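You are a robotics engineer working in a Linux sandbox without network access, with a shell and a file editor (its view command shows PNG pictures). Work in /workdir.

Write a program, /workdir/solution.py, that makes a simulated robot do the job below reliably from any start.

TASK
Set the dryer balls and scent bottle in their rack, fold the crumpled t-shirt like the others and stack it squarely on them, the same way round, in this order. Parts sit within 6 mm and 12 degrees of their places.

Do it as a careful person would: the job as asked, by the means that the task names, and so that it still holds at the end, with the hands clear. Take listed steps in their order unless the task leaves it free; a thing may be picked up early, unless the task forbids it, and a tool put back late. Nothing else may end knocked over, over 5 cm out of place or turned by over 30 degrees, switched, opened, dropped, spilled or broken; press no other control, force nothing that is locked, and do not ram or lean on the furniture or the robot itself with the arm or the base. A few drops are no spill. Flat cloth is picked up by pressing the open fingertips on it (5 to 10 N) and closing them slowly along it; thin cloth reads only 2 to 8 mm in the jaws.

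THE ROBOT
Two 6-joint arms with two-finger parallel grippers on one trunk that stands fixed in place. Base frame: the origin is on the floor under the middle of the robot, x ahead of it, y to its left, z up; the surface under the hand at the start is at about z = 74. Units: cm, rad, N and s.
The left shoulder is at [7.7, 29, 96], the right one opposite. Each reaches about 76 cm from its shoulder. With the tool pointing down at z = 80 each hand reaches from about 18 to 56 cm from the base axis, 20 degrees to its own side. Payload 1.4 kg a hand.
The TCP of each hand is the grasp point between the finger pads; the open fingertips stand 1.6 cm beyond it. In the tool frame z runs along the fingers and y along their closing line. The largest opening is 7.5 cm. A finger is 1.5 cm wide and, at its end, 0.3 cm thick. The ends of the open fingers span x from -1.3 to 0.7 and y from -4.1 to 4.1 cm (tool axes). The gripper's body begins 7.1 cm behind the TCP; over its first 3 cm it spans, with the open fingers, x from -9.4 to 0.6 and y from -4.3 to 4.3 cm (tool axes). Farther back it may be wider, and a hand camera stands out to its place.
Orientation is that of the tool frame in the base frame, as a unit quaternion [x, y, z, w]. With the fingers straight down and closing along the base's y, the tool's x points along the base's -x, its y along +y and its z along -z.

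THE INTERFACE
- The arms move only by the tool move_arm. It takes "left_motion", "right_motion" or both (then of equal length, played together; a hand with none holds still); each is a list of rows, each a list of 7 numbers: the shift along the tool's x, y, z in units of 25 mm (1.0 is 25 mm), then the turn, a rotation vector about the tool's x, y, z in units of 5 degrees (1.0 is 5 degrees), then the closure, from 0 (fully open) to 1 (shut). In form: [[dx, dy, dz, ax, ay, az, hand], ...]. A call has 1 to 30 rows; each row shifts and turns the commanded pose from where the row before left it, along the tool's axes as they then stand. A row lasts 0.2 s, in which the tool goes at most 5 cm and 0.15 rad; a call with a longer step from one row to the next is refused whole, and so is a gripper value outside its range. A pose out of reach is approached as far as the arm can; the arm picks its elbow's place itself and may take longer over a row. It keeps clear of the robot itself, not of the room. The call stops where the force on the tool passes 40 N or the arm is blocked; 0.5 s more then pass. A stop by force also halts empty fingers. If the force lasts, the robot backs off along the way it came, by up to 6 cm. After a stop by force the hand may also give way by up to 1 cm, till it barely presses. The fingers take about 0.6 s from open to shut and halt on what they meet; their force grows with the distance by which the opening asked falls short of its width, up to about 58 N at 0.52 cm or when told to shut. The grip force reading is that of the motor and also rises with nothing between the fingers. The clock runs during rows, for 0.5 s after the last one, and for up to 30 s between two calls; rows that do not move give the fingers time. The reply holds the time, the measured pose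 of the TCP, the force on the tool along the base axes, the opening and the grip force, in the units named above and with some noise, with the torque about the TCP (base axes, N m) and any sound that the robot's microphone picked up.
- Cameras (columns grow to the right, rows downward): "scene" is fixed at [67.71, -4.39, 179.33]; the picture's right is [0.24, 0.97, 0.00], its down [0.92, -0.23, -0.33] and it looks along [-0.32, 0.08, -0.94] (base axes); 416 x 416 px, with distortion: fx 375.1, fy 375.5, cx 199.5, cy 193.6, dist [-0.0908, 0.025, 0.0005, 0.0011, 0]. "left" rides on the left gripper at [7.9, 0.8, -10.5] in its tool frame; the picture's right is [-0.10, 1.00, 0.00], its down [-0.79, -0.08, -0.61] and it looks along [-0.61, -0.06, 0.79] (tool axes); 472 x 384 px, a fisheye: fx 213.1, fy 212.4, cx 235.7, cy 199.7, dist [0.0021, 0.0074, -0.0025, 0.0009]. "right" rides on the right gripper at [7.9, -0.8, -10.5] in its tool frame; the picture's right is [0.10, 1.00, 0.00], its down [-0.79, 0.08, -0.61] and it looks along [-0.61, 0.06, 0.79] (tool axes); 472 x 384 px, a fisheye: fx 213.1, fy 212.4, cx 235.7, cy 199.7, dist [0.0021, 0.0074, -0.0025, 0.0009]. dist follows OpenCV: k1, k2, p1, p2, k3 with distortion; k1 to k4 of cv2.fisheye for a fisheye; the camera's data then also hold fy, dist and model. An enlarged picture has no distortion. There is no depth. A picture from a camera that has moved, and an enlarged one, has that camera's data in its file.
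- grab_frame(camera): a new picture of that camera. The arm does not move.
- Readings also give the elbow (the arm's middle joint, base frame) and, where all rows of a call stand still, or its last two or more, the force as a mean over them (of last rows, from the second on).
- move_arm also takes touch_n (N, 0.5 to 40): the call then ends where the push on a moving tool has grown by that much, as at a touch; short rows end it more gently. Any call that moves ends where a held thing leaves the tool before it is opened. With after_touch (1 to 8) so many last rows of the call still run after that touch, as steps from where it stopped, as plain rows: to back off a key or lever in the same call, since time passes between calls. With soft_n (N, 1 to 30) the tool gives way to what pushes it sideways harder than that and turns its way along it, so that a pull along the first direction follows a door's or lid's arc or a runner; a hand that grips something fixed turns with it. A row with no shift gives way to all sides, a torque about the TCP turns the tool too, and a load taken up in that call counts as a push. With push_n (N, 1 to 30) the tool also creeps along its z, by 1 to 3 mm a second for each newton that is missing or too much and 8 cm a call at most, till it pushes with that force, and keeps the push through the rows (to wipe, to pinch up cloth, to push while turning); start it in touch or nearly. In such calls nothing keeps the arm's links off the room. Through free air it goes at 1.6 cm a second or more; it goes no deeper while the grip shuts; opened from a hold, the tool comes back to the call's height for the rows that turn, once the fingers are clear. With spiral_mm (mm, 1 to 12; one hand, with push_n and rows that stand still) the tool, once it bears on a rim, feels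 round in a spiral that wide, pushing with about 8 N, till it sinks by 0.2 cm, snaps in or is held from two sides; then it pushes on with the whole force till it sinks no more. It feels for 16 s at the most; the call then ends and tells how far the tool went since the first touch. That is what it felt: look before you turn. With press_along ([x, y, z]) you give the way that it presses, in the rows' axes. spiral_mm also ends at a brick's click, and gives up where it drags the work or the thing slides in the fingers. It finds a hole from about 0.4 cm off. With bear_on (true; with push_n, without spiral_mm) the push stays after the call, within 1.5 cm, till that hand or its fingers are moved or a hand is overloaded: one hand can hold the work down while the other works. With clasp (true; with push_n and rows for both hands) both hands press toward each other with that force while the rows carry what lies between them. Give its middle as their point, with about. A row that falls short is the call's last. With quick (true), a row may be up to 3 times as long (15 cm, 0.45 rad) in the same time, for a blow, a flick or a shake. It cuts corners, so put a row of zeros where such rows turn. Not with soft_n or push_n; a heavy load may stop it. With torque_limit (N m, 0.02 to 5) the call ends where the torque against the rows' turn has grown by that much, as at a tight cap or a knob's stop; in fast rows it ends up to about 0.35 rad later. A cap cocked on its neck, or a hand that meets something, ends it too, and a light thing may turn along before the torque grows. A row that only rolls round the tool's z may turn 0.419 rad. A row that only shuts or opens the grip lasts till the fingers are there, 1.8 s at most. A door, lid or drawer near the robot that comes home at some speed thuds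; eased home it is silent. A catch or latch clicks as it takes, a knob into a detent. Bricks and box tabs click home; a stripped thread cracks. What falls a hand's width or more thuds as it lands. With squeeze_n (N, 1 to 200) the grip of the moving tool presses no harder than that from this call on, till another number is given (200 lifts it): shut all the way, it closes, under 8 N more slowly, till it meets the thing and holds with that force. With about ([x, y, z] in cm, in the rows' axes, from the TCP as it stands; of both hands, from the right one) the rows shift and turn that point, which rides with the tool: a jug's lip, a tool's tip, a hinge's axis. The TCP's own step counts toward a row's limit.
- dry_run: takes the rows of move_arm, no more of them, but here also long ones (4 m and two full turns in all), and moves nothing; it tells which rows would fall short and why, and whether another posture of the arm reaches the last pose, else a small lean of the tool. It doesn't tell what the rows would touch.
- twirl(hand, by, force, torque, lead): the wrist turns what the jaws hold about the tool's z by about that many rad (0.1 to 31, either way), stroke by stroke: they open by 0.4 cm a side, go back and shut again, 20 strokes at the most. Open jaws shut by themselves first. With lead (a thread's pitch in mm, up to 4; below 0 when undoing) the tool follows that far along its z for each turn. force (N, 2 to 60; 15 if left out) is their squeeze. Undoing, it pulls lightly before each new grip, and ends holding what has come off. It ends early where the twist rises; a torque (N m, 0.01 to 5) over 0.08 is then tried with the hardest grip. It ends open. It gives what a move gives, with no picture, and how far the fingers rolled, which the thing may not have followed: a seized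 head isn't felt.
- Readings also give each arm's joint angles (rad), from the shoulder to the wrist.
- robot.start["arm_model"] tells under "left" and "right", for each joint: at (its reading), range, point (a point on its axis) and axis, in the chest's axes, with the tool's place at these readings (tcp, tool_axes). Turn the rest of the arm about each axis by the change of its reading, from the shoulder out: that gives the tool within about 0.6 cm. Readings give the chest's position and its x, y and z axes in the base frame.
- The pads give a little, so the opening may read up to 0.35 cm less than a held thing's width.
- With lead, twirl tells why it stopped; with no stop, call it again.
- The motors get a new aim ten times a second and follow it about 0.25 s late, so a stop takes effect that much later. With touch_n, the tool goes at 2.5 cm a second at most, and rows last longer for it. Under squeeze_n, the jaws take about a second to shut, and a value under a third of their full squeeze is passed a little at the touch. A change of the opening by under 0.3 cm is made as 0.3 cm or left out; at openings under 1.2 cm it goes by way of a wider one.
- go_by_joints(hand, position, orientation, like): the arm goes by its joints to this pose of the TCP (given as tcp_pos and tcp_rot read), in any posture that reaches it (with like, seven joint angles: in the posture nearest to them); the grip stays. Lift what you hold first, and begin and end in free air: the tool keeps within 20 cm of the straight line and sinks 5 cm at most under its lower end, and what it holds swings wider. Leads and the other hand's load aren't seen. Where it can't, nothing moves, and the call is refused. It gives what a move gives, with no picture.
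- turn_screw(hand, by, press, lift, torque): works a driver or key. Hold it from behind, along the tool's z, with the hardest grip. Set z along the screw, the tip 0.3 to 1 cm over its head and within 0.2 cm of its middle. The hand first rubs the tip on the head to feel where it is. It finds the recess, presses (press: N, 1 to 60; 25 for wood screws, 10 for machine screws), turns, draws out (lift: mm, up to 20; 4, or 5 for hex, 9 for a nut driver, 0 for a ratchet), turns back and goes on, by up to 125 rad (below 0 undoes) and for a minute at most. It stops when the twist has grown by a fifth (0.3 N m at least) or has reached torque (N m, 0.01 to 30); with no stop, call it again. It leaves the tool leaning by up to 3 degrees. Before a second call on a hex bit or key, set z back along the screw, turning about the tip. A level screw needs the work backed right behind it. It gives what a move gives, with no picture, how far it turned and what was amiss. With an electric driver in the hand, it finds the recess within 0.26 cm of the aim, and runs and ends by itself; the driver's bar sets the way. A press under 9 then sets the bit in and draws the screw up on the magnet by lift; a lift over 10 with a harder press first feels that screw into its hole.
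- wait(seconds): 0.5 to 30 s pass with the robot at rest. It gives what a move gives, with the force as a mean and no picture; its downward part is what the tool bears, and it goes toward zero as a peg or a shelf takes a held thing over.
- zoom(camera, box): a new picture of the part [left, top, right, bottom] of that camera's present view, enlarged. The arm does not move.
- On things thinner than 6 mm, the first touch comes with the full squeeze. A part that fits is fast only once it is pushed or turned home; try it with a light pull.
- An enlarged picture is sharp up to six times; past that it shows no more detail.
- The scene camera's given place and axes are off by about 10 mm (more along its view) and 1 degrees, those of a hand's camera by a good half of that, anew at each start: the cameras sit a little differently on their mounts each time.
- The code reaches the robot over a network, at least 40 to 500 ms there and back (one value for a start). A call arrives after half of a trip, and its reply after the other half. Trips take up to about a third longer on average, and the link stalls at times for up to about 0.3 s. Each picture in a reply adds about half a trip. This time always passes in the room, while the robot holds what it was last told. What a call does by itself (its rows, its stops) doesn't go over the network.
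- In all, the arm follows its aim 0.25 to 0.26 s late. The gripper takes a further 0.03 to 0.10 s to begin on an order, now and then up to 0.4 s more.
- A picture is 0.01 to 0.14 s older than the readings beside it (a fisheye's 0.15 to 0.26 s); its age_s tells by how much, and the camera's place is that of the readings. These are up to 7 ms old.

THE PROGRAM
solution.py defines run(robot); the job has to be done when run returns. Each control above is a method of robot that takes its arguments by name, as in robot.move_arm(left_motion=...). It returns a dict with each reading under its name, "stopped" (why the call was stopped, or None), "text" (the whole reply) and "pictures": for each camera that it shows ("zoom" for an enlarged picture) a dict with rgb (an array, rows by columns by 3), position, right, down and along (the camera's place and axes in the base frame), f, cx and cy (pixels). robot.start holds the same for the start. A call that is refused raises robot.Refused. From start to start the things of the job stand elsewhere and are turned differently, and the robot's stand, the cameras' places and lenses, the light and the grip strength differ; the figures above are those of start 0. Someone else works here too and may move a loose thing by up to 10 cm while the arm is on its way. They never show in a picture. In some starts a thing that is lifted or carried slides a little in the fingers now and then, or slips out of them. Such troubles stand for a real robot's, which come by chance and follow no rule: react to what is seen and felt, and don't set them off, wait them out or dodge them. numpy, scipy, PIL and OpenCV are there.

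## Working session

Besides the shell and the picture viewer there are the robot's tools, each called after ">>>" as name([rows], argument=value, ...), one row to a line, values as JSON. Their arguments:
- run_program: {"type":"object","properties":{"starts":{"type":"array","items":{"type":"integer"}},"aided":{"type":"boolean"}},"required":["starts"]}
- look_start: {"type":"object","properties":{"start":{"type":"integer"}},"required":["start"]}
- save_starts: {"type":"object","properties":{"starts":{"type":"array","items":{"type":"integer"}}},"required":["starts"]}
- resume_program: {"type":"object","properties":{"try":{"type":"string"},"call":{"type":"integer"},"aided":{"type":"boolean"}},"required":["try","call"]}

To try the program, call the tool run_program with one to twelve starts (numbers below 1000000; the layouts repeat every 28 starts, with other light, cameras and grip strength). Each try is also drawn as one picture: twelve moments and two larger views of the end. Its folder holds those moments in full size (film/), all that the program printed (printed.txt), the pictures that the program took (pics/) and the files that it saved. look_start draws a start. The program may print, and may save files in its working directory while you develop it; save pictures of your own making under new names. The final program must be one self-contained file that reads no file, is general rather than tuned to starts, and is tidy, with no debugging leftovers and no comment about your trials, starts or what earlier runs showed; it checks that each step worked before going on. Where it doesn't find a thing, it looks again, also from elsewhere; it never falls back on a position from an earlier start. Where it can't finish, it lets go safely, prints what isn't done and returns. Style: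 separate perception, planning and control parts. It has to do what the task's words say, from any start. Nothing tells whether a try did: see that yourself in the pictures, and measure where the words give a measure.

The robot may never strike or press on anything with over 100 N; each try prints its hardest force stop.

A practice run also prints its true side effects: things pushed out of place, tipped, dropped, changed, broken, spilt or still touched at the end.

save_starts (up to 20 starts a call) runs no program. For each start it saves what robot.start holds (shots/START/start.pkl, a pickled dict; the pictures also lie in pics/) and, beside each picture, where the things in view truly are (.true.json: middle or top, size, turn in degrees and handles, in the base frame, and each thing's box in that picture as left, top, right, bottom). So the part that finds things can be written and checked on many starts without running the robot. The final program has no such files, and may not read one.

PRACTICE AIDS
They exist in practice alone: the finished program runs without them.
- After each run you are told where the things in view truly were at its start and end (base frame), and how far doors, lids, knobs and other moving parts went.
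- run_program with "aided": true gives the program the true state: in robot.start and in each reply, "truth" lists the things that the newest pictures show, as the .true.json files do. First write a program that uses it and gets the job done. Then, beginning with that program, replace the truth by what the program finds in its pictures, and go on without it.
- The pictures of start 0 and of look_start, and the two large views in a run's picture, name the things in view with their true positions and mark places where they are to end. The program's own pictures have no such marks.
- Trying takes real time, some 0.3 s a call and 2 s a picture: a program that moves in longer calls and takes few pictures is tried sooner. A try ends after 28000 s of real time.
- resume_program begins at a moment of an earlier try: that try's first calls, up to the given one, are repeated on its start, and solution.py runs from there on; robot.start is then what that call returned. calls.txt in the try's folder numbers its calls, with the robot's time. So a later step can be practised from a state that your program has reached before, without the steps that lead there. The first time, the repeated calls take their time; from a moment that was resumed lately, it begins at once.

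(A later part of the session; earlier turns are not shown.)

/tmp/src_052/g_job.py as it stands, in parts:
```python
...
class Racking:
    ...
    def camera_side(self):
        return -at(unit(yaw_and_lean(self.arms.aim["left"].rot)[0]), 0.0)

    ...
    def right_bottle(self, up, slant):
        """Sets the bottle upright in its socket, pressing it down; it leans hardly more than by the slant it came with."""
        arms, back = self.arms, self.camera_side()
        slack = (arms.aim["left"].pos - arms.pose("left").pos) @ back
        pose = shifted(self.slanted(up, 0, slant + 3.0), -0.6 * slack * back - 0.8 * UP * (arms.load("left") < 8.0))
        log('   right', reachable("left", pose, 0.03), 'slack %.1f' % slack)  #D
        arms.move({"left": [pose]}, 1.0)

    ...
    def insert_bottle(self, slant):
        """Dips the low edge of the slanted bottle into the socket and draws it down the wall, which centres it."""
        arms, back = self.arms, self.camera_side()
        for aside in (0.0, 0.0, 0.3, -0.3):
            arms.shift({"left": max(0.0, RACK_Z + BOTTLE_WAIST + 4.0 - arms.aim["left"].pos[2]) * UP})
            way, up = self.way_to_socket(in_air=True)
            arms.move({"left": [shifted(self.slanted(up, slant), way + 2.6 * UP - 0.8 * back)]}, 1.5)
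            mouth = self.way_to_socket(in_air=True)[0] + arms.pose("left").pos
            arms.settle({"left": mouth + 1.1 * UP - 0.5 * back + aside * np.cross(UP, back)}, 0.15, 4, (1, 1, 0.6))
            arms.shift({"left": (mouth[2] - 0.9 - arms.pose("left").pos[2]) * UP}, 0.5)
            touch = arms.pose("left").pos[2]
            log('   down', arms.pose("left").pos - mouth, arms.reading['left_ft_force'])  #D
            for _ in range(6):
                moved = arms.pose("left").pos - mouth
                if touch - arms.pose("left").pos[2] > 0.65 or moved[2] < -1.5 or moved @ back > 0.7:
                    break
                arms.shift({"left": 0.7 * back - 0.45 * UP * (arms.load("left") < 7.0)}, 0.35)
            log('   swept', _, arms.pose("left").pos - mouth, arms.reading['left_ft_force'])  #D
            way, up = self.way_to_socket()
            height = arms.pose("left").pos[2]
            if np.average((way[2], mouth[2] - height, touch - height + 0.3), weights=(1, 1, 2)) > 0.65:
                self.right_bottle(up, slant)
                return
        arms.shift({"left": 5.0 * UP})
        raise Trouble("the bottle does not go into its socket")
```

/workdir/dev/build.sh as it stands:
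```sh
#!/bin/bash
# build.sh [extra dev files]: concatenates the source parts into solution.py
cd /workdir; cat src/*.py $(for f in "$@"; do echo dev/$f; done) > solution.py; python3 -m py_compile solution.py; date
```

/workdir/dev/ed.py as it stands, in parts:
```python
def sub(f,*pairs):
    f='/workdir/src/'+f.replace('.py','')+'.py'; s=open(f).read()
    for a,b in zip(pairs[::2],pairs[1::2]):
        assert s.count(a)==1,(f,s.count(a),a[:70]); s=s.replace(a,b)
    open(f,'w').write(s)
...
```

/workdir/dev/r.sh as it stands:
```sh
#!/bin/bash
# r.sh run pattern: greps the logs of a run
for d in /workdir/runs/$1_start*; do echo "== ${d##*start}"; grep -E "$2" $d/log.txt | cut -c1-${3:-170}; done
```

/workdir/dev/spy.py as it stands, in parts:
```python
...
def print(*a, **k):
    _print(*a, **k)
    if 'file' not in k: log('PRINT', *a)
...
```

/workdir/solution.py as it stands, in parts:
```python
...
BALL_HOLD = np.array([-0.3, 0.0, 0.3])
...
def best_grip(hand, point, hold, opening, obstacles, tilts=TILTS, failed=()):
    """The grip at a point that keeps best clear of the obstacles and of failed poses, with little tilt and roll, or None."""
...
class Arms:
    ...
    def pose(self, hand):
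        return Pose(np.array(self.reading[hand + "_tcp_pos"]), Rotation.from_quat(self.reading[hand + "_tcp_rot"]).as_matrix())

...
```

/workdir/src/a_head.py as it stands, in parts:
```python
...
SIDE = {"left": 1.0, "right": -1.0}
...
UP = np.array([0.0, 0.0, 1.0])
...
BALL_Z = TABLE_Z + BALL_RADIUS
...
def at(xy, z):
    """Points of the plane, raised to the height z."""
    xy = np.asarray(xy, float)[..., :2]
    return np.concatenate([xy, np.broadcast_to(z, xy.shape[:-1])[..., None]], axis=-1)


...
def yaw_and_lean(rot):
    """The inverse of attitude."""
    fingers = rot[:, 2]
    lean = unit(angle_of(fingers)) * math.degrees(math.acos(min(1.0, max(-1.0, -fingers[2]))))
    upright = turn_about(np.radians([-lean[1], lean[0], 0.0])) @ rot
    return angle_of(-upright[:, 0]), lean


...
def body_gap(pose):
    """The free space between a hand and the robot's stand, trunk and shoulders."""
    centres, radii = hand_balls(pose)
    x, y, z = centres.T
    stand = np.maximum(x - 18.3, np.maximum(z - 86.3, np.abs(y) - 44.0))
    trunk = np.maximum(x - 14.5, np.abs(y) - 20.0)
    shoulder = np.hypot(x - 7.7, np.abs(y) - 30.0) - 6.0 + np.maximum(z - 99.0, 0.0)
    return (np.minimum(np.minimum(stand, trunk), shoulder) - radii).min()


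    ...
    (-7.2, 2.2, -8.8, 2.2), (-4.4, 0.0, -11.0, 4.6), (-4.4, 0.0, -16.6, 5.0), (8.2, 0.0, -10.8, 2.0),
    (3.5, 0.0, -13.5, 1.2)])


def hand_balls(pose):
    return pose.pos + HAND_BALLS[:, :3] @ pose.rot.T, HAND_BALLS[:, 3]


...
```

```bash
cd /workdir && cat dev/x_probe2.py; cat runs/053_start22/log.txt | cut -c1-260 | head -70; ls runs/052_start22 runs/052_start22/film
```

```text
def run(robot):
    arms = Arms(robot); arms.park(["left"]); h = "right"
    for P in ((18.7, -3.3), (16.5, -3.3), (18.7, -14.0), (18.7, -24.0), (17.0, 8.0)):
        P = at(P, BALL_Z); b = bearing(h, P); log(P, 'bearing %.0f' % b)
        for dy in range(-100, 101, 25):
            s = ''
            for tilt in (-40, -28, -14, 0, 14, 28, 40):
                yaw = b + dy; rot = attitude(yaw, tilt * unit(yaw)); pose = Pose(P - rot @ BALL_HOLD, rot)
                mid = Pose(np.array([32.0, -10.0, 90.0]), rot)
                rows = rows_between([arms.aim[h], mid, raised(pose, 8.0), pose])
                t = robot.dry_run(**arms._motions({h: rows}))["text"]
                why = 'ok' if 'short' not in t else re.sub(r'.*?row (\d): (the arm would meet |joint )?(the |its )?(\w+).*?short by ([\d.]+).*', r'\1\4\5', t, flags=re.S)[:12]
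                s += '%-12s %4.1f%s | ' % (why, body_gap(pose), ' ' if reachable(h, pose, -1e-3) or body_gap(pose) < 0 else 'J')
                if why != 'ok': last_text = t
            log('%4d' % (b + dy), s)
    log(last_text)
  0   0.0 [18.7 -3.3 76.6] bearing 65
  0   0.0  -35 2robot1.6     1.1  | 2robot1.6     0.3  | 2robot1.5    -2.3  | 2robot1.4    -4.7  | 2robot1.5    -6.7  | 2robot1.7    -8.2  | 2robot2.0    -8.9  | 
  0   0.0  -10 146.0         1.7  | ok           -0.1  | ok           -3.3  | ok           -6.2  | 3robot7.1    -8.6  | 2robot0.4    -10.3  | 2robot0.9    -11.2  | 
  0   0.0   14 149.6         1.7  | 145.1        -0.0  | ok           -3.2  | 3robot5.4    -6.0  | 3robot7.9    -8.4  | 2robot0.6    -10.1  | 2robot1.2    -11.0  | 
  0   0.0   39 1411.0        1.0  | 148.4         0.3  | 2robot1.6    -2.1  | 2robot1.6    -4.4  | 2robot1.8    -6.2  | 2robot2.0    -7.6  | 2robot2.2    -8.7  | 
  0   0.0   64 1411.5       -1.7  | 149.5        -2.3  | 2robot2.2    -3.1  | 2robot2.4    -3.1  | 2robot2.5    -3.1  | 2robot2.4    -5.9  | 2robot2.7    -7.5  | 
  0   0.0   89 1411.7       -4.7  | 149.9        -4.7  | 2robot2.6    -4.1  | 2robot2.6    -3.1  | 2robot2.6    -3.1  | 2robot2.7    -3.6  | 2robot2.6    -4.4  | 
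  0   0.0  114 1411.9       -8.4  | 1410.0       -7.1  | 2robot3.0    -4.7  | 2robot2.7    -3.1  | 2robot2.5    -3.1  | 2robot2.5    -3.3  | 2robot2.4    -2.6  | 
  0   0.0  139 1411.8       -11.5  | 2robot3.8    -9.6  | 2robot2.7    -6.9  | 2robot2.2    -4.7  | 2robot1.8    -3.0  | 2robot1.6    -2.4  | 2robot1.4    -1.1  | 
  0   0.0  164 1411.6       -14.3  | 2robot2.9    -11.9  | 2robot1.7    -8.6  | 2robot0.9    -5.2  | 160.7        -2.9  | 161.3        -2.4  | 141.8        -0.5  | 
  0   0.0 [16.5 -3.3 76.6] bearing 69
  0   0.0  -31 2robot3.9    -0.9  | 2robot3.9    -2.0  | 2robot3.7    -4.7  | 2robot3.5    -7.2  | 2robot3.6    -9.3  | 2robot3.7    -10.8  | 2robot3.9    -11.6  | 
  0   0.0   -6 147.0        -0.5  | 2robot2.1    -2.3  | 2robot1.7    -5.5  | 2robot1.4    -8.4  | 2robot1.7    -10.9  | 2robot2.2    -12.6  | 2robot2.6    -13.6  | 
  0   0.0   18 149.8        -0.6  | 145.4        -2.2  | 2robot2.7    -5.3  | 2robot2.4    -8.1  | 2robot2.5    -10.4  | 2robot2.9    -12.1  | 2robot3.2    -12.9  | 
  0   0.0   43 1411.1       -1.4  | 148.7        -2.3  | 2robot4.2    -4.0  | 2robot4.1    -6.2  | 2robot4.1    -7.9  | 2robot4.2    -9.2  | 2robot4.3    -9.3  | 
  0   0.0   68 1411.6       -4.4  | 149.2        -4.7  | 2robot4.6    -3.9  | 2robot4.7    -3.4  | 2robot4.6    -4.0  | 2robot4.6    -5.9  | 2robot4.8    -8.7  | 
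  0   0.0   93 1411.7       -7.0  | 149.8        -6.8  | 2robot4.9    -4.7  | 2robot4.8    -3.9  | 2robot4.8    -3.8  | 2robot4.9    -3.8  | 2robot4.9    -4.4  | 
  0   0.0  118 1411.6       -9.7  | 149.0        -8.5  | 2robot5.1    -6.9  | 2robot4.8    -5.4  | 2robot4.8    -4.3  | 2robot4.8    -3.6  | 2robot4.5    -4.4  | 
  0   0.0  143 1411.8       -14.3  | 2robot5.1    -12.3  | 2robot4.3    -9.5  | 2robot3.9    -7.1  | 2robot3.8    -5.1  | 2robot3.6    -3.3  | 160.5        -3.0  | 
  0   0.0  168 1411.6       -16.7  | 2robot4.2    -14.3  | 2robot3.1    -10.9  | 160.5        -7.4  | 161.0        -5.0  | 161.6        -3.1  | 142.1        -2.4  | 
  0   0.0 [ 18.7 -14.   76.6] bearing 52
  0   0.0  -48 2robot2.0     0.3  | 2robot1.9    -0.6  | 2robot2.0    -1.9  | 2robot1.9    -3.4  | 2robot2.1    -5.1  | 2robot2.1    -6.2  | 263.9        -8.7  | 
  0   0.0  -23 141.1         1.5  | 2robot0.9     0.1  | 2robot0.5    -2.9  | 2robot0.4    -5.6  | 2robot0.7    -7.8  | 2robot1.1    -9.5  | 2robot1.5    -10.3  | 
  0   0.0    1 148.5         1.8  | 141.9        -0.1  | ok           -3.4  | ok           -6.3  | 3robot4.7    -7.7  | 3robot7.4    -7.7  | 3robot8.1    -8.7  | 
  0   0.0   26 1410.5        1.4  | 147.0         0.1  | 2robot0.6    -2.8  | 2robot0.6    -4.2  | 2robot0.8    -3.3  | 2robot1.3    -5.9  | 2robot3.8    -8.7  | 
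  0   0.0   51 1411.3       -0.1  | 148.7        -0.9  | 2robot2.0    -2.1  | 2robot1.9    -3.1  | 2robot2.0    -3.1  | 2robot2.2    -5.9  | 2robot2.4    -8.7  | 
  0   0.0   76 1411.6       -3.2  | 149.6        -3.5  | 2robot2.3    -3.7  | 2robot2.4    -3.1  | 2robot2.4    -3.1  | 2robot2.5    -4.6  | 2robot2.6    -4.8  | 
  0   0.0  101 1411.8       -6.3  | 1410.1       -6.0  | 2robot2.8    -4.7  | 2robot2.7    -3.1  | 2robot2.5    -3.1  | 2robot2.4    -3.6  | 2robot2.4    -3.8  | 
  0   0.0  126 1411.5       -9.4  | 2robot3.4    -7.7  | 2robot2.7    -5.6  | 2robot2.4    -3.9  | 2robot2.1    -3.1  | 2robot2.1    -2.4  | 2robot1.8    -1.7  | 
  0   0.0  151 1411.6       -13.1  | 2robot3.3    -11.0  | 2robot2.1    -7.9  | 2robot1.5    -5.1  | 2robot1.2    -3.0  | 160.4        -2.4  | 161.0        -0.6  | 
  0   0.0 [ 18.7 -24.   76.6] bearing 25
  0   0.0  -74 2robot3.1    -3.0  | 2robot3.1    -3.3  | 2robot3.1    -3.7  | 2robot3.1    -3.1  | 2robot3.2    -3.1  | 160.4        -5.0  | 161.5        -5.2  | 
  0   0.0  -49 2robot2.8     0.2  | 2robot2.6    -0.7  | 2robot2.5    -2.0  | 2robot2.6    -3.3  | 2robot2.6    -4.9  | 2robot2.8    -6.0  | 2robot3.1    -8.7  | 
  0   0.0  -24 2robot1.4     1.5  | 2robot1.4     1.0  | 2robot1.0    -0.3  | 2robot0.8    -2.0  | 2robot1.2    -3.1  | 2robot1.5    -5.9  | 2robot2.0    -8.7  | 
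  0   0.0    0 148.4         1.8  | 141.0         1.2  | ok            0.1  | 2robot1.5    -1.5  | 2robot3.1    -3.0  | 2robot2.6    -5.9  | 2robot6.9    -8.7  | 
  0   0.0   25 1410.6        1.4  | 146.8         1.0  | 2robot1.0    -1.0  | 2robot3.2    -3.9  | 2robot6.4    -6.3  | 2robot8.1    -7.2  | 2robot8.1    -8.7  | 
  0   0.0   50 1411.3        0.1  | 148.8        -0.8  | 2robot2.4    -2.0  | 2robot2.5    -3.1  | 2robot2.7    -3.3  | 2robot2.8    -5.9  | 2robot3.2    -8.7  | 
  0   0.0   75 1411.3       -3.0  | 149.9        -3.4  | 2robot3.1    -3.7  | 2robot3.2    -3.1  | 2robot3.3    -3.1  | 2robot3.7    -4.8  | 2robot3.7    -5.1  | 
  0   0.0  100 1411.8       -6.1  | 149.8        -5.8  | 2robot3.8    -4.7  | 2robot3.7    -3.1  | 2robot3.5    -3.1  | 2robot3.4    -3.6  | 2robot3.3    -3.9  | 
  0   0.0  125 1411.9       -9.4  | 149.6        -7.5  | 2robot3.5    -5.5  | 2robot3.1    -3.2  | 2robot2.9    -3.1  | 2robot2.6    -2.5  | 267.7        -1.8  | 
  0   0.0 [17.   8.  76.6] bearing 74
  0   0.0  -26 2robot4.1    -0.3  | 2robot4.2    -1.6  | 2robot4.0    -4.5  | 2robot3.7    -7.1  | 2robot3.8    -9.2  | 2robot4.1    -8.4  | 2robot4.2    -9.4  | 
  0   0.0   -1 147.9         0.1  | 141.1        -1.8  | 2robot1.2    -5.1  | 2robot0.9    -8.0  | 2robot1.2    -10.4  | 2robot1.8    -12.2  | 2robot2.3    -13.1  | 
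  0   0.0   23 1410.4       -0.2  | 146.1        -1.6  | 2robot3.6    -4.6  | 2robot3.3    -7.3  | 2robot3.5    -9.5  | 2robot3.9    -11.1  | 2robot4.0    -12.0  | 
  0   0.0   48 1411.2       -1.4  | 148.4        -2.3  | 2robot5.4    -3.6  | 2robot5.2    -5.1  | 2robot5.2    -6.7  | 2robot5.2    -7.9  | 2robot5.4    -8.7  | 
  0   0.0   73 1411.3       -4.6  | 149.9        -4.7  | 2robot5.8    -4.0  | 2robot5.8    -3.1  | 2robot5.8    -3.2  | 2robot6.1    -5.9  | 2robot6.1    -7.1  | 
  0   0.0   98 1411.8       -7.5  | 149.8        -7.1  | 2robot6.2    -4.7  | 2robot6.0    -3.5  | 2robot6.0    -3.3  | 2robot6.0    -3.6  | 2robot6.1    -4.4  | 
  0   0.0  123 1411.9       -9.4  | 149.6        -7.4  | 2robot5.9    -7.0  | 2robot5.6    -5.4  | 2robot5.3    -4.0  | 2robot5.3    -3.6  | 2robot5.5    -3.4  | 
  0   0.0  148 1411.5       -11.0  | 2robot6.2    -11.0  | 2robot5.2    -9.4  | 2robot4.6    -6.7  | 2robot4.1    -4.7  | 2robot4.0    -2.7  | 160.9        -2.4  | 
  0   0.0  173 1411.4       -15.5  | 2robot4.9    -14.0  | 160.5        -10.5  | 160.9        -6.8  | 161.3        -4.4  | 161.9        -2.6  | 142.9        -1.8  | 
  0   0.0 right hand would fall short: row 1, 2, 3 (row 1: joint 4 at its end (1 is at the shoulder); short by 2.9 cm and 0.681 rad; no clear posture reaches the last pose from here)
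runs/052_start22:
calls.txt
film
film.png
log.txt
marks.txt
pics
printed.txt
solution.py
views.pkl

runs/052_start22/film:
00_0s.png
01_19s.png
02_77s.png
03_113s.png
04_167s.png
05_226s.png
06_231s.png
07_242s.png
08_314s.png
09_365s.png
10_394s.png
11_397s.png
```

View /workdir/runs/052_start22/film/00_0s.png

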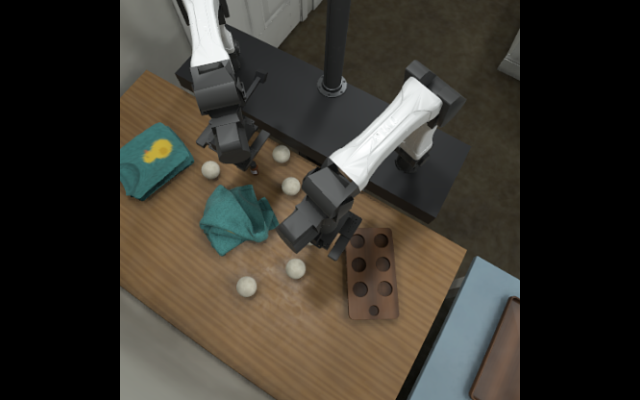

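```bash
cd /workdir/dev && cat ed.py && python - <<'EOF'
from ed import *
sub('a_head.py', '''    centres, radii = hand_balls(pose)
    x, y, z = centres.T
    stand = np.maximum(x - 18.3, np.maximum(z - 86.3, np.abs(y) - 44.0))
    trunk = np.maximum(x - 14.5, np.abs(y) - 20.0)
''', '''    centres, radii = hand_balls(pose)
    x, y, z = centres.T
    stand = np.maximum(x - 18.3, np.maximum(z - 86.3, np.abs(y) - 44.0)) + STAND_ALLOWANCES
    trunk = np.maximum(x - np.interp(z, (94.0, 99.0), (10.0, 14.5)), np.abs(y) - 20.0)
''', '''    (3.5, 0.0, -13.5, 1.2)])
''', '''    (3.5, 0.0, -13.5, 1.2)])
STAND_ALLOWANCES = np.array([1.4, 0.0, 0.0, 0.0, 0.0, 0.0, 0.0, 1.2, 0.0])  # the fingers and the camera may pass closer
''')
EOF
cd /workdir && dev/build.sh spy.py && cat > dev/t31.py <<'EOF'
import sys; sys.path.insert(0,'/workdir')
import os; os.chdir('/tmp')
from solution import *
for y in (-24,-14,-3.3,0,8,14,24):
    s=''
    for x in (17.5,18.2,18.7,19.5,20.6,22,23.3):
        gs=[(best_grip(h, at((x,y),BALL_Z), BALL_HOLD, 7.5, np.zeros((0,4))),h) for h in SIDE]
        gs=[(g,h) for g,h in gs if g]
        if gs:
            g,h=max(gs,key=lambda a:a[0].score); s+='%s y%4.0f t%3d g%.1f | '%(h[0],yaw_and_lean(g.pose.rot)[0],g.tilt,body_gap(g.pose))
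        else: s+='%-17s | '%'-'
    print('%5.1f'%y,s)
EOF
python dev/t31.py
```

```text
def sub(f,*pairs):
    f='/workdir/src/'+f.replace('.py','')+'.py'; s=open(f).read()
    for a,b in zip(pairs[::2],pairs[1::2]):
        assert s.count(a)==1,(f,s.count(a),a[:70]); s=s.replace(a,b)
    open(f,'w').write(s)
def between(f,a,b,new):
    f='/workdir/src/'+f.replace('.py','')+'.py'; s=open(f).read(); assert s.count(a)==1,(f,s.count(a),a); i=s.index(a); j=s.index(b,i+1) if b else len(s)
    open(f,'w').write(s[:i]+new+s[j:])
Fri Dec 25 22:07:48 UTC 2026
-24.0 -                 | r y   6 t-36 g2.5 | r y  -5 t-28 g2.6 | r y  14 t-28 g3.0 | r y  22 t-24 g3.0 | r y  21 t-20 g2.8 | r y  19 t-16 g2.5 | 
-14.0 l y  15 t-40 g1.9 | r y  13 t-32 g2.3 | r y  12 t-32 g2.8 | r y  10 t-28 g3.1 | r y  18 t-20 g2.8 | r y  35 t-16 g2.5 | r y  43 t-16 g2.5 | 
 -3.3 r y   7 t-40 g1.9 | r y  15 t-32 g2.2 | r y  15 t-32 g2.7 | r y  13 t-28 g3.1 | r y  21 t-20 g2.8 | r y  39 t-16 g2.4 | l y -53 t-16 g2.5 | 
  0.0 l y  -9 t-40 g1.9 | l y -18 t-32 g2.2 | l y -17 t-32 g2.7 | l y -16 t-28 g3.1 | l y -14 t-20 g2.8 | l y -32 t-16 g2.5 | l y -50 t-16 g2.5 | 
  8.0 r y   3 t-36 g1.8 | l y -11 t-32 g2.3 | l y -10 t-32 g2.8 | l y  -8 t-28 g3.1 | l y -16 t-20 g2.8 | l y -34 t-16 g2.5 | l y -52 t-16 g2.5 | 
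 14.0 r y -15 t-40 g1.9 | l y -13 t-32 g2.3 | l y -12 t-32 g2.8 | l y -10 t-28 g3.1 | l y -18 t-20 g2.8 | l y -35 t-16 g2.5 | l y -43 t-16 g2.5 | 
 24.0 -                 | l y  -6 t-36 g2.5 | l y   5 t-28 g2.6 | l y -14 t-28 g3.0 | l y -22 t-24 g3.0 | l y -21 t-20 g2.8 | l y -19 t-16 g2.5 | 
```

```bash
cd /workdir && dev/r.sh 052 '   down|swept|   way|socket|cap offset' 200 | sed -E 's/ +/ /g' | cut -c1-175 | head -120
```

```text
== 0
 30 41.1 socket tilt 14 14 score 1.3 foot [-0.4 0. 3.5]
 32 42.0 way [-0.9 0. -5.7] slid [-0. -0.1 0.1] up [-0.3 -0.1 1. ] 0.98 0.98 TRUE middle-socket [ 0.3 -0.2 5.4] tilt 14
 34 44.6 way [-0.7 -0.3 -2. ] slid [ 0.2 -0.1 0.2] up [-0.2 -0.1 1. ] 0.97 0.99 TRUE middle-socket [0.1 0.1 2. ] tilt 12
 37 49.3 down [ 0.5 0.1 -0.4] [-0.7, 0.3, 6.1]
 39 51.8 swept 2 [ 0.2 -0.1 -1.4] [2.2, 0.3, 4.9]
 40 51.8 way [-1.2 -0.3 0.8] slid [-0.9 0.2 0.2] up [-0.4 -0.1 0.9] 0.95 0.97 TRUE middle-socket [-0.4 -0.2 -1.2] tilt 14
 45 57.7 socket: top [ 0.1 -0. 5.2] [-0. -0. 1.] 0.91 0.91 TRUE middle-socket [ 0.2 0. -1.3] tilt 0
 47 61.7 cap offset [-0.1 0.4] TRUE middle-socket [ 0.2 0. -1.3] tilt 0
== 1
 47 72.1 socket tilt 14 14 score 1.3 foot [-0.6 -0. 3.7]
 49 73.0 way [-1.6 0.2 -5.4] slid [-0.3 0. -0.2] up [-0.3 -0. 0.9] 0.99 0.99 TRUE middle-socket [-0.2 -0. 5.7] tilt 14
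 51 75.2 way [-1.2 0.2 -2.2] slid [-0.4 -0. -0.2] up [-0.2 0. 1. ] 0.99 0.99 TRUE middle-socket [-0.7 -0.1 3. ] tilt 8
 54 79.8 down [ 0.5 0.1 -0.4] [0.0, -0.5, 0.6]
 60 87.5 swept 5 [-0.5 0.1 -0.9] [3.4, 0.0, 10.1]
 61 87.5 way [0.3 0. 0.4] slid [-0.3 -0. -0.1] up [-0.3 -0. 0.9] 0.98 0.99 TRUE middle-socket [-2.4 0.2 0. ] tilt 15
 66 93.4 socket: top [-2.4 -0.1 5. ] [-0.5 0. 0.9] 0.48 0.93 TRUE middle-socket [-5.1 1.1 -3.8] tilt 90
 66 93.4 cap offset None TRUE middle-socket [-5.1 1.1 -3.8] tilt 90
== 11
 43 67.4 socket tilt 50 14 score 0.4 foot [ 1.7 -0. 3.5]
 45 68.3 way [-1.8 1.3 -7.1] slid [ 0.5 -0.1 0.2] up [-0.2 0.1 1. ] 0.94 0.96 TRUE middle-socket [ 0.1 -0.5 7. ] tilt 15
 47 70.9 way [-0.6 -0.3 -2.8] slid [-0.1 -0.1 0.1] up [-0.3 0.1 1. ] 0.96 0.97 TRUE middle-socket [-0.4 0.7 2.7] tilt 13
 51 76.3 down [ 0.7 -0.1 -0. ] [-4.2, 1.4, 2.1]
 55 81.5 swept 4 [-0.4 -0.1 -1.1] [8.4, -1.5, 0.6]
 56 81.5 way [-0.6 0.3 0. ] slid [-1.4 -0.4 1.1] up [-0.2 0.1 1. ] 0.67 0.96 TRUE middle-socket [-1. 0.4 -0.8] tilt 19
 61 87.5 socket: top [ 0.1 -0.1 5.3] [-0. -0. 1.] 0.69 0.77 TRUE middle-socket [-0.1 0.1 -1.3] tilt 0
 63 93.8 cap offset [ 0.4 -0.2] TRUE middle-socket [-0.1 0.1 -1.3] tilt 0
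== 14
 45 70.9 socket tilt 14 14 score 1.3 foot [-0.9 0. 3.6]
 47 71.9 way [-2.1 -0.6 -5.3] slid [ 0. -0. -0.] up [-0.3 -0. 1. ] 0.98 0.99 TRUE middle-socket [0.9 0.5 5.4] tilt 15
 49 74.3 way [-0.5 -0.4 -2.5] slid [ 0.1 -0.1 0. ] up [-0.2 -0. 1. ] 0.98 0.98 TRUE middle-socket [-0.6 0.2 2.7] tilt 14
 53 80.0 down [ 0.6 0.1 -0.6] [-0.1, -0.2, 2.4]
 55 82.6 swept 2 [ 0.6 0.1 -1.4] [4.6, 0.7, 2.6]
 56 82.6 way [-1.2 -0. 1.1] slid [-0.4 -0.1 -0. ] up [-0.3 -0.1 0.9] 0.95 0.99 TRUE middle-socket [-0.4 -0.1 -1.1] tilt 16
 61 89.4 socket: top [ 0.1 -0.1 5.1] [-0. 0. 1.] 0.90 0.91 TRUE middle-socket [ 0.3 0. -1.3] tilt 0
 63 93.8 cap offset [0.1 0.4] TRUE middle-socket [ 0.3 0. -1.3] tilt 0
== 18
 44 72.5 socket tilt 14 14 score 1.3 foot [-0.1 0. 4.1]
 46 73.3 way [-0.8 0.2 -5.3] slid [-0.2 0. -0.1] up [-0.3 0. 1. ] 0.98 0.99 TRUE middle-socket [ 0.1 -0.2 5.2] tilt 14
 48 75.6 way [-0.4 0.1 -2.8] slid [-0.1 0. -0.1] up [-0.2 0. 1. ] 0.98 1.00 TRUE middle-socket [0. 0. 2.3] tilt 13
 51 80.0 down [ 0.5 -0.1 0.2] [-2.8, 0.1, 9.8]
 57 87.4 swept 5 [-0.2 -0.1 -0.1] [2.1, -1.3, 7.7]
 58 87.4 way [-0.5 0.2 -0.1] slid [ 0. -0. -0.1] up [-0.3 0. 0.9] 0.97 0.98 TRUE middle-socket [-0.5 -0.1 -0.3] tilt 20
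 60 89.7 way [ 3.1 -0.5 -4.2] slid [-0.2 0. -0.1] up [-0.2 0. 1. ] 0.95 1.00 TRUE middle-socket [-3.5 0.4 3.6] tilt 12
 62 92.0 way [-0.9 0.2 -3.2] slid [-0.2 0. -0.1] up [-0.2 0. 1. ] 0.97 0.98 TRUE middle-socket [ 0.3 -0.1 2.8] tilt 13
 66 97.4 down [ 0.6 -0.1 0.1] [-1.3, -2.3, 9.7]
 71 103.5 swept 5 [-0.8 0. -0.6] [1.9, -0.7, 3.4]
 72 103.5 way [-0.8 0.6 0.4] slid [-0.7 -0.2 -0. ] up [-0.4 0.1 0.9] 0.95 0.99 TRUE middle-socket [-0.7 0. -0.8] tilt 19
 77 109.5 socket: top [ 0.1 -0. 5.2] [-0. 0. 1.] 0.92 0.95 TRUE middle-socket [ 0.2 -0.2 -1.3] tilt 0
 79 114.2 cap offset [0.2 0.3] TRUE middle-socket [ 0.2 -0.2 -1.3] tilt 0
== 22
 30 71.3 socket tilt 14 14 score 1.3 foot [-0.3 -0. 3.8]
 32 72.3 way [-0.9 -0.1 -5.7] slid [-0. -0.1 -0.1] up [-0.2 -0.1 1. ] 0.96 0.97 TRUE middle-socket [-0.3 -0.3 5.7] tilt 15
 34 75.1 way [-0.6 -0. -2.5] slid [-0.1 -0.1 -0. ] up [-0.2 -0.1 1. ] 0.98 0.98 TRUE middle-socket [-0.5 -0.4 2.6] tilt 17
 37 80.3 down [ 0.5 0.2 -0.5] [0.2, 0.6, 2.6]
 39 83.1 swept 2 [ 0.2 0.1 -1.3] [4.1, 0.7, 6.7]
 40 83.1 way [-1.1 -0.2 1. ] slid [-0.9 0. -0.1] up [-0.4 -0.1 0.9] 0.92 0.98 TRUE middle-socket [-0.9 -0.4 -1.2] tilt 19
 45 89.7 socket: top [0.1 0.1 5.1] [-0. -0. 1.] 0.95 0.96 TRUE middle-socket [ 0. -0.2 -1.3] tilt 0
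 47 94.2 cap offset [0. 0.1] TRUE middle-socket [ 0. -0.2 -1.3] tilt 0
== 23
 43 69.4 socket tilt 14 14 score 1.3 foot [-0.4 0. 3.9]
 45 70.3 way [-0.8 0. -4.8] slid [-0.1 -0. 0. ] up [-0.3 0. 1. ] 0.99 0.99 TRUE middle-socket [-0.2 0.1 5. ] tilt 15
 47 72.6 way [-0.9 0.1 -2.4] slid [-0. -0.1 0. ] up [-0.2 0. 1. ] 0.99 1.00 TRUE middle-socket [-0.2 0.1 2.8] tilt 13
 50 77.3 down [ 0.5 -0.1 -0.8] [-0.1, -0.2, 1.1]
 52 80.0 swept 2 [ 0.6 -0.1 -1.6] [5.4, -1.0, 3.8]
 53 80.0 way [-1.3 0.5 1.3] slid [-0.5 -0.1 -0.1] up [-0.3 -0.1 0.9] 0.93 0.99 TRUE middle-socket [-0.5 0.1 -1.2] tilt 15
 58 86.7 socket: top [0. 0.1 5.1] [-0. 0. 1.] 0.89 0.90 TRUE middle-socket [ 0.2 0.1 -1.3] tilt 0
 60 91.5 cap offset [0.2 0.4] TRUE middle-socket [ 0.2 0.1 -1.3] tilt 0
== 26
 31 41.4 socket tilt 22 14 score 1.2 foot [-0.2 0. 3.6]
 33 42.2 way [-1.6 0.1 -5.2] slid [ 0.2 -0.1 0.2] up [-0.2 -0.1 1. ] 0.97 0.97 TRUE middle-socket [ 0.5 -0.4 5.1] tilt 14
 35 44.6 way [-0.6 0.2 -2.7] slid [ 0.2 -0.1 0.1] up [-0.2 -0.1 1. ] 0.97 0.97 TRUE middle-socket [-0.4 -0.5 2.5] tilt 14
 39 50.0 down [ 0.6 0.2 -0. ] [-1.9, -0.9, 6.5]
 44 56.2 swept 5 [-0.4 -0.2 -0.9] [3.0, -0.1, 2.0]
 45 56.2 way [-0.6 -0.2 -0.1] slid [-0.5 -0.2 0.2] up [-0.4 -0.1 0.9] 0.89 0.98 TRUE middle-socket [-0.9 -0.5 -0.9] tilt 19
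 50 62.2 socket: top [ 0.2 -0.1 5.3] [-0. -0. 1.] 0.91 0.95 TRUE middle-socket [ 0.1 -0.2 -1.3] tilt 0
 52 66.7 cap offset [0.1 0.3] TRUE middle-socket [ 0.1 -0.2 -1.3] tilt 0
== 3
 44 58.5 socket tilt 22 14 score 1.2 foot [-0. -0. 3.4]
 46 59.2 way [-0.8 0.1 -5.2] slid [ 0.1 -0.1 0.1] up [-0.2 0. 1. ] 0.99 1.00 TRUE middle-socket [-0.6 0.1 5.2] tilt 14
 48 61.2 way [-0.9 0.1 -2.8] slid [ 0.1 -0.1 -0. ] up [-0.2 0. 1. ] 0.99 0.99 TRUE middle-socket [-0.6 0.1 2.8] tilt 16
 52 66.2 down [ 0.6 -0.1 -0.8] [0.4, -0.2, 0.4]
 58 73.3 swept 5 [ 0.2 -0. -1.1] [7.1, -2.8, 4.9]
 59 73.3 way [-1.5 0.1 0.7] slid [-0.6 0. 0.2] up [-0.5 0. 0.9] 0.91 0.98 TRUE middle-socket [-1.2 0.2 -1.2] tilt 24
 64 78.8 socket: top [-0. 0. 5.1] [-0.1 0. 1. ] 0.97 0.98 TRUE middle-socket [-0.3 0.2 -1.3] tilt 0
 66 84.0 cap offset [-0.4 0.3] TRUE middle-socket [-0.3 0.2 -1.3] tilt 0
== 4
 29 38.5 socket tilt 18 14 score 0.9 foot [-0.3 -0. 4.2]
 31 39.4 way [-0.1 -0.3 -5.2] slid [-0.2 -0. -0.2] up [-0.3 -0. 1. ] 0.94 0.95 TRUE middle-socket [-0.6 0.1 5. ] tilt 11
 33 41.7 way [-0.8 0.2 -2.6] slid [ 0. -0. -0.2] up [-0.2 -0. 1. ] 0.97 0.96 TRUE middle-socket [ 0.2 -0.3 2.5] tilt 10
 37 47.0 down [ 0.4 -0. -0.9] [-0.1, -0.5, 2.8]
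 43 54.0 swept 5 [ 0.1 0.3 -1. ] [4.0, -7.4, 11.2]
 44 54.0 way [-1.6 0.4 0.7] slid [-1. 0. -0.1] up [-0.4 0.1 0.9] 0.92 0.93 TRUE middle-socket [-0.4 0.2 -1.2] tilt 14
 49 59.9 socket: top [-0.2 -0.2 5.1] [-0.1 0. 1. ] 0.89 0.90 TRUE middle-socket [ 0.2 -0.1 -1.3] tilt 0
 51 64.5 cap offset [-0.1 0.3] TRUE middle-socket [ 0.2 -0.1 -1.3] tilt 0
== 5
 41 64.2 socket tilt 14 14 score 1.3 foot [-0. -0. 3.8]
 43 65.1 way [-1. 0.6 -4.6] slid [-0.2 0.2 -0.1] up [-0.1 0.2 1. ] 0.97 0.98 TRUE middle-socket [0.4 0.4 4.7] tilt 14
 45 67.5 way [-0.3 0.8 -2.7] slid [-0.2 0.2 -0.1] up [-0.1 0.2 1. ] 0.97 0.98 TRUE middle-socket [-0.2 0.3 2.9] tilt 14
 48 72.2 down [ 0.4 -0.8 -0.3] [-0.1, 0.6, 4.1]
 49 73.4 swept 1 [ 0.4 -0.5 -1.1] [0.8, -0.8, -0.3]
 50 73.4 way [-0.4 0.8 0.8] slid [-0.4 0. -0.2] up [-0.1 0.3 1. ] 0.98 0.99 TRUE middle-socket [-0.2 0.6 -1. ] tilt 15
 55 80.2 socket: top [ 0.2 -0.2 5.2] [-0. 0. 1.] 0.92 0.94 TRUE middle-socket [ 0.2 -0.1 -1.3] tilt 0
 57 86.2 cap offset [-0.3 -0.2] TRUE middle-socket [ 0.2 -0.1 -1.3] tilt 0
== 6
 43 76.5 socket tilt 14 14 score 1.3 foot [-0.3 0. 3.5]
 45 77.7 way [-0.4 0.6 -5. ] slid [-0. 0. -0.1] up [-0.2 0.1 1. ] 0.99 0.99 TRUE middle-socket [-0.7 0.2 5. ] tilt 14
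 47 80.6 way [-0.6 0.5 -2.7] slid [ 0. -0. -0.] up [-0.2 0.1 1. ] 1.00 1.00 TRUE middle-socket [-0.4 0.3 2.7] tilt 16
 51 87.6 down [ 0.3 -0.4 -0.9] [0.5, -0.7, 2.3]
 57 96.7 swept 5 [ 0. -0. -1.1] [3.3, -3.8, 8.6]
 58 96.7 way [-0.7 0.8 0.7] slid [-0.5 -0.1 -0.1] up [-0.4 0.3 0.9] 0.96 0.99 TRUE middle-socket [-0.9 0.8 -1.2] tilt 24
 63 104.0 socket: top [0.1 0.1 5.1] [-0. 0. 1.] 0.92 0.97 TRUE middle-socket [ 0. 0.2 -1.3] tilt 0
 65 110.4 cap offset [-0.1 -0.1] TRUE middle-socket [ 0. 0.2 -1.3] tilt 0
```

```bash
cd /workdir/dev && python - <<'EOF'
from ed import *
sub('g_job.py', '''        arms, back = self.arms, self.camera_side()
        for aside in (0.0, 0.0, 0.3, -0.3):''', '''        arms, back, short = self.arms, self.camera_side(), 0.9
        for aside in (0.0, 0.0, 0.3, -0.3):''',
'mouth + 1.1 * UP - 0.5 * back + aside', 'mouth + 1.1 * UP - short * back + aside',
'''            for _ in range(6):
                moved = arms''', '''            for _ in range(7):
                moved = arms''',
'''            if np.average((way[2], mouth[2] - height, touch - height + 0.3), weights=(1, 1, 2)) > 0.65:
                self.right_bottle(up, slant)
''', '''            if way @ back < 0.1:
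                short += 0.5
            elif np.average((way[2], mouth[2] - height, touch - height + 0.3), weights=(1, 1, 2)) > 0.65:
                self.right_bottle(up, slant)
''')
EOF
cd /workdir && dev/build.sh spy.py && time python dev/mock.py 2>&1 | tail -8
```

```text
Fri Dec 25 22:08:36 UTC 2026
 83   0.0    direction 34
 84   0.0   pinch {'right': (array([ 46.2, -13.3]), -38, 0, 0.9)}
 89   0.0    press 1 {'right': 'lag 1.9 F 0'}
 90   0.0    shut [0.2]
 92   0.0    carried {'right': (array([-0.,  0.,  0.]), 0.2)}
 93   0.0 held 
 97   0.0 end 
[] 10.333816051483154
real	0m11.627s
user	0m11.548s
sys	0m0.222s
```

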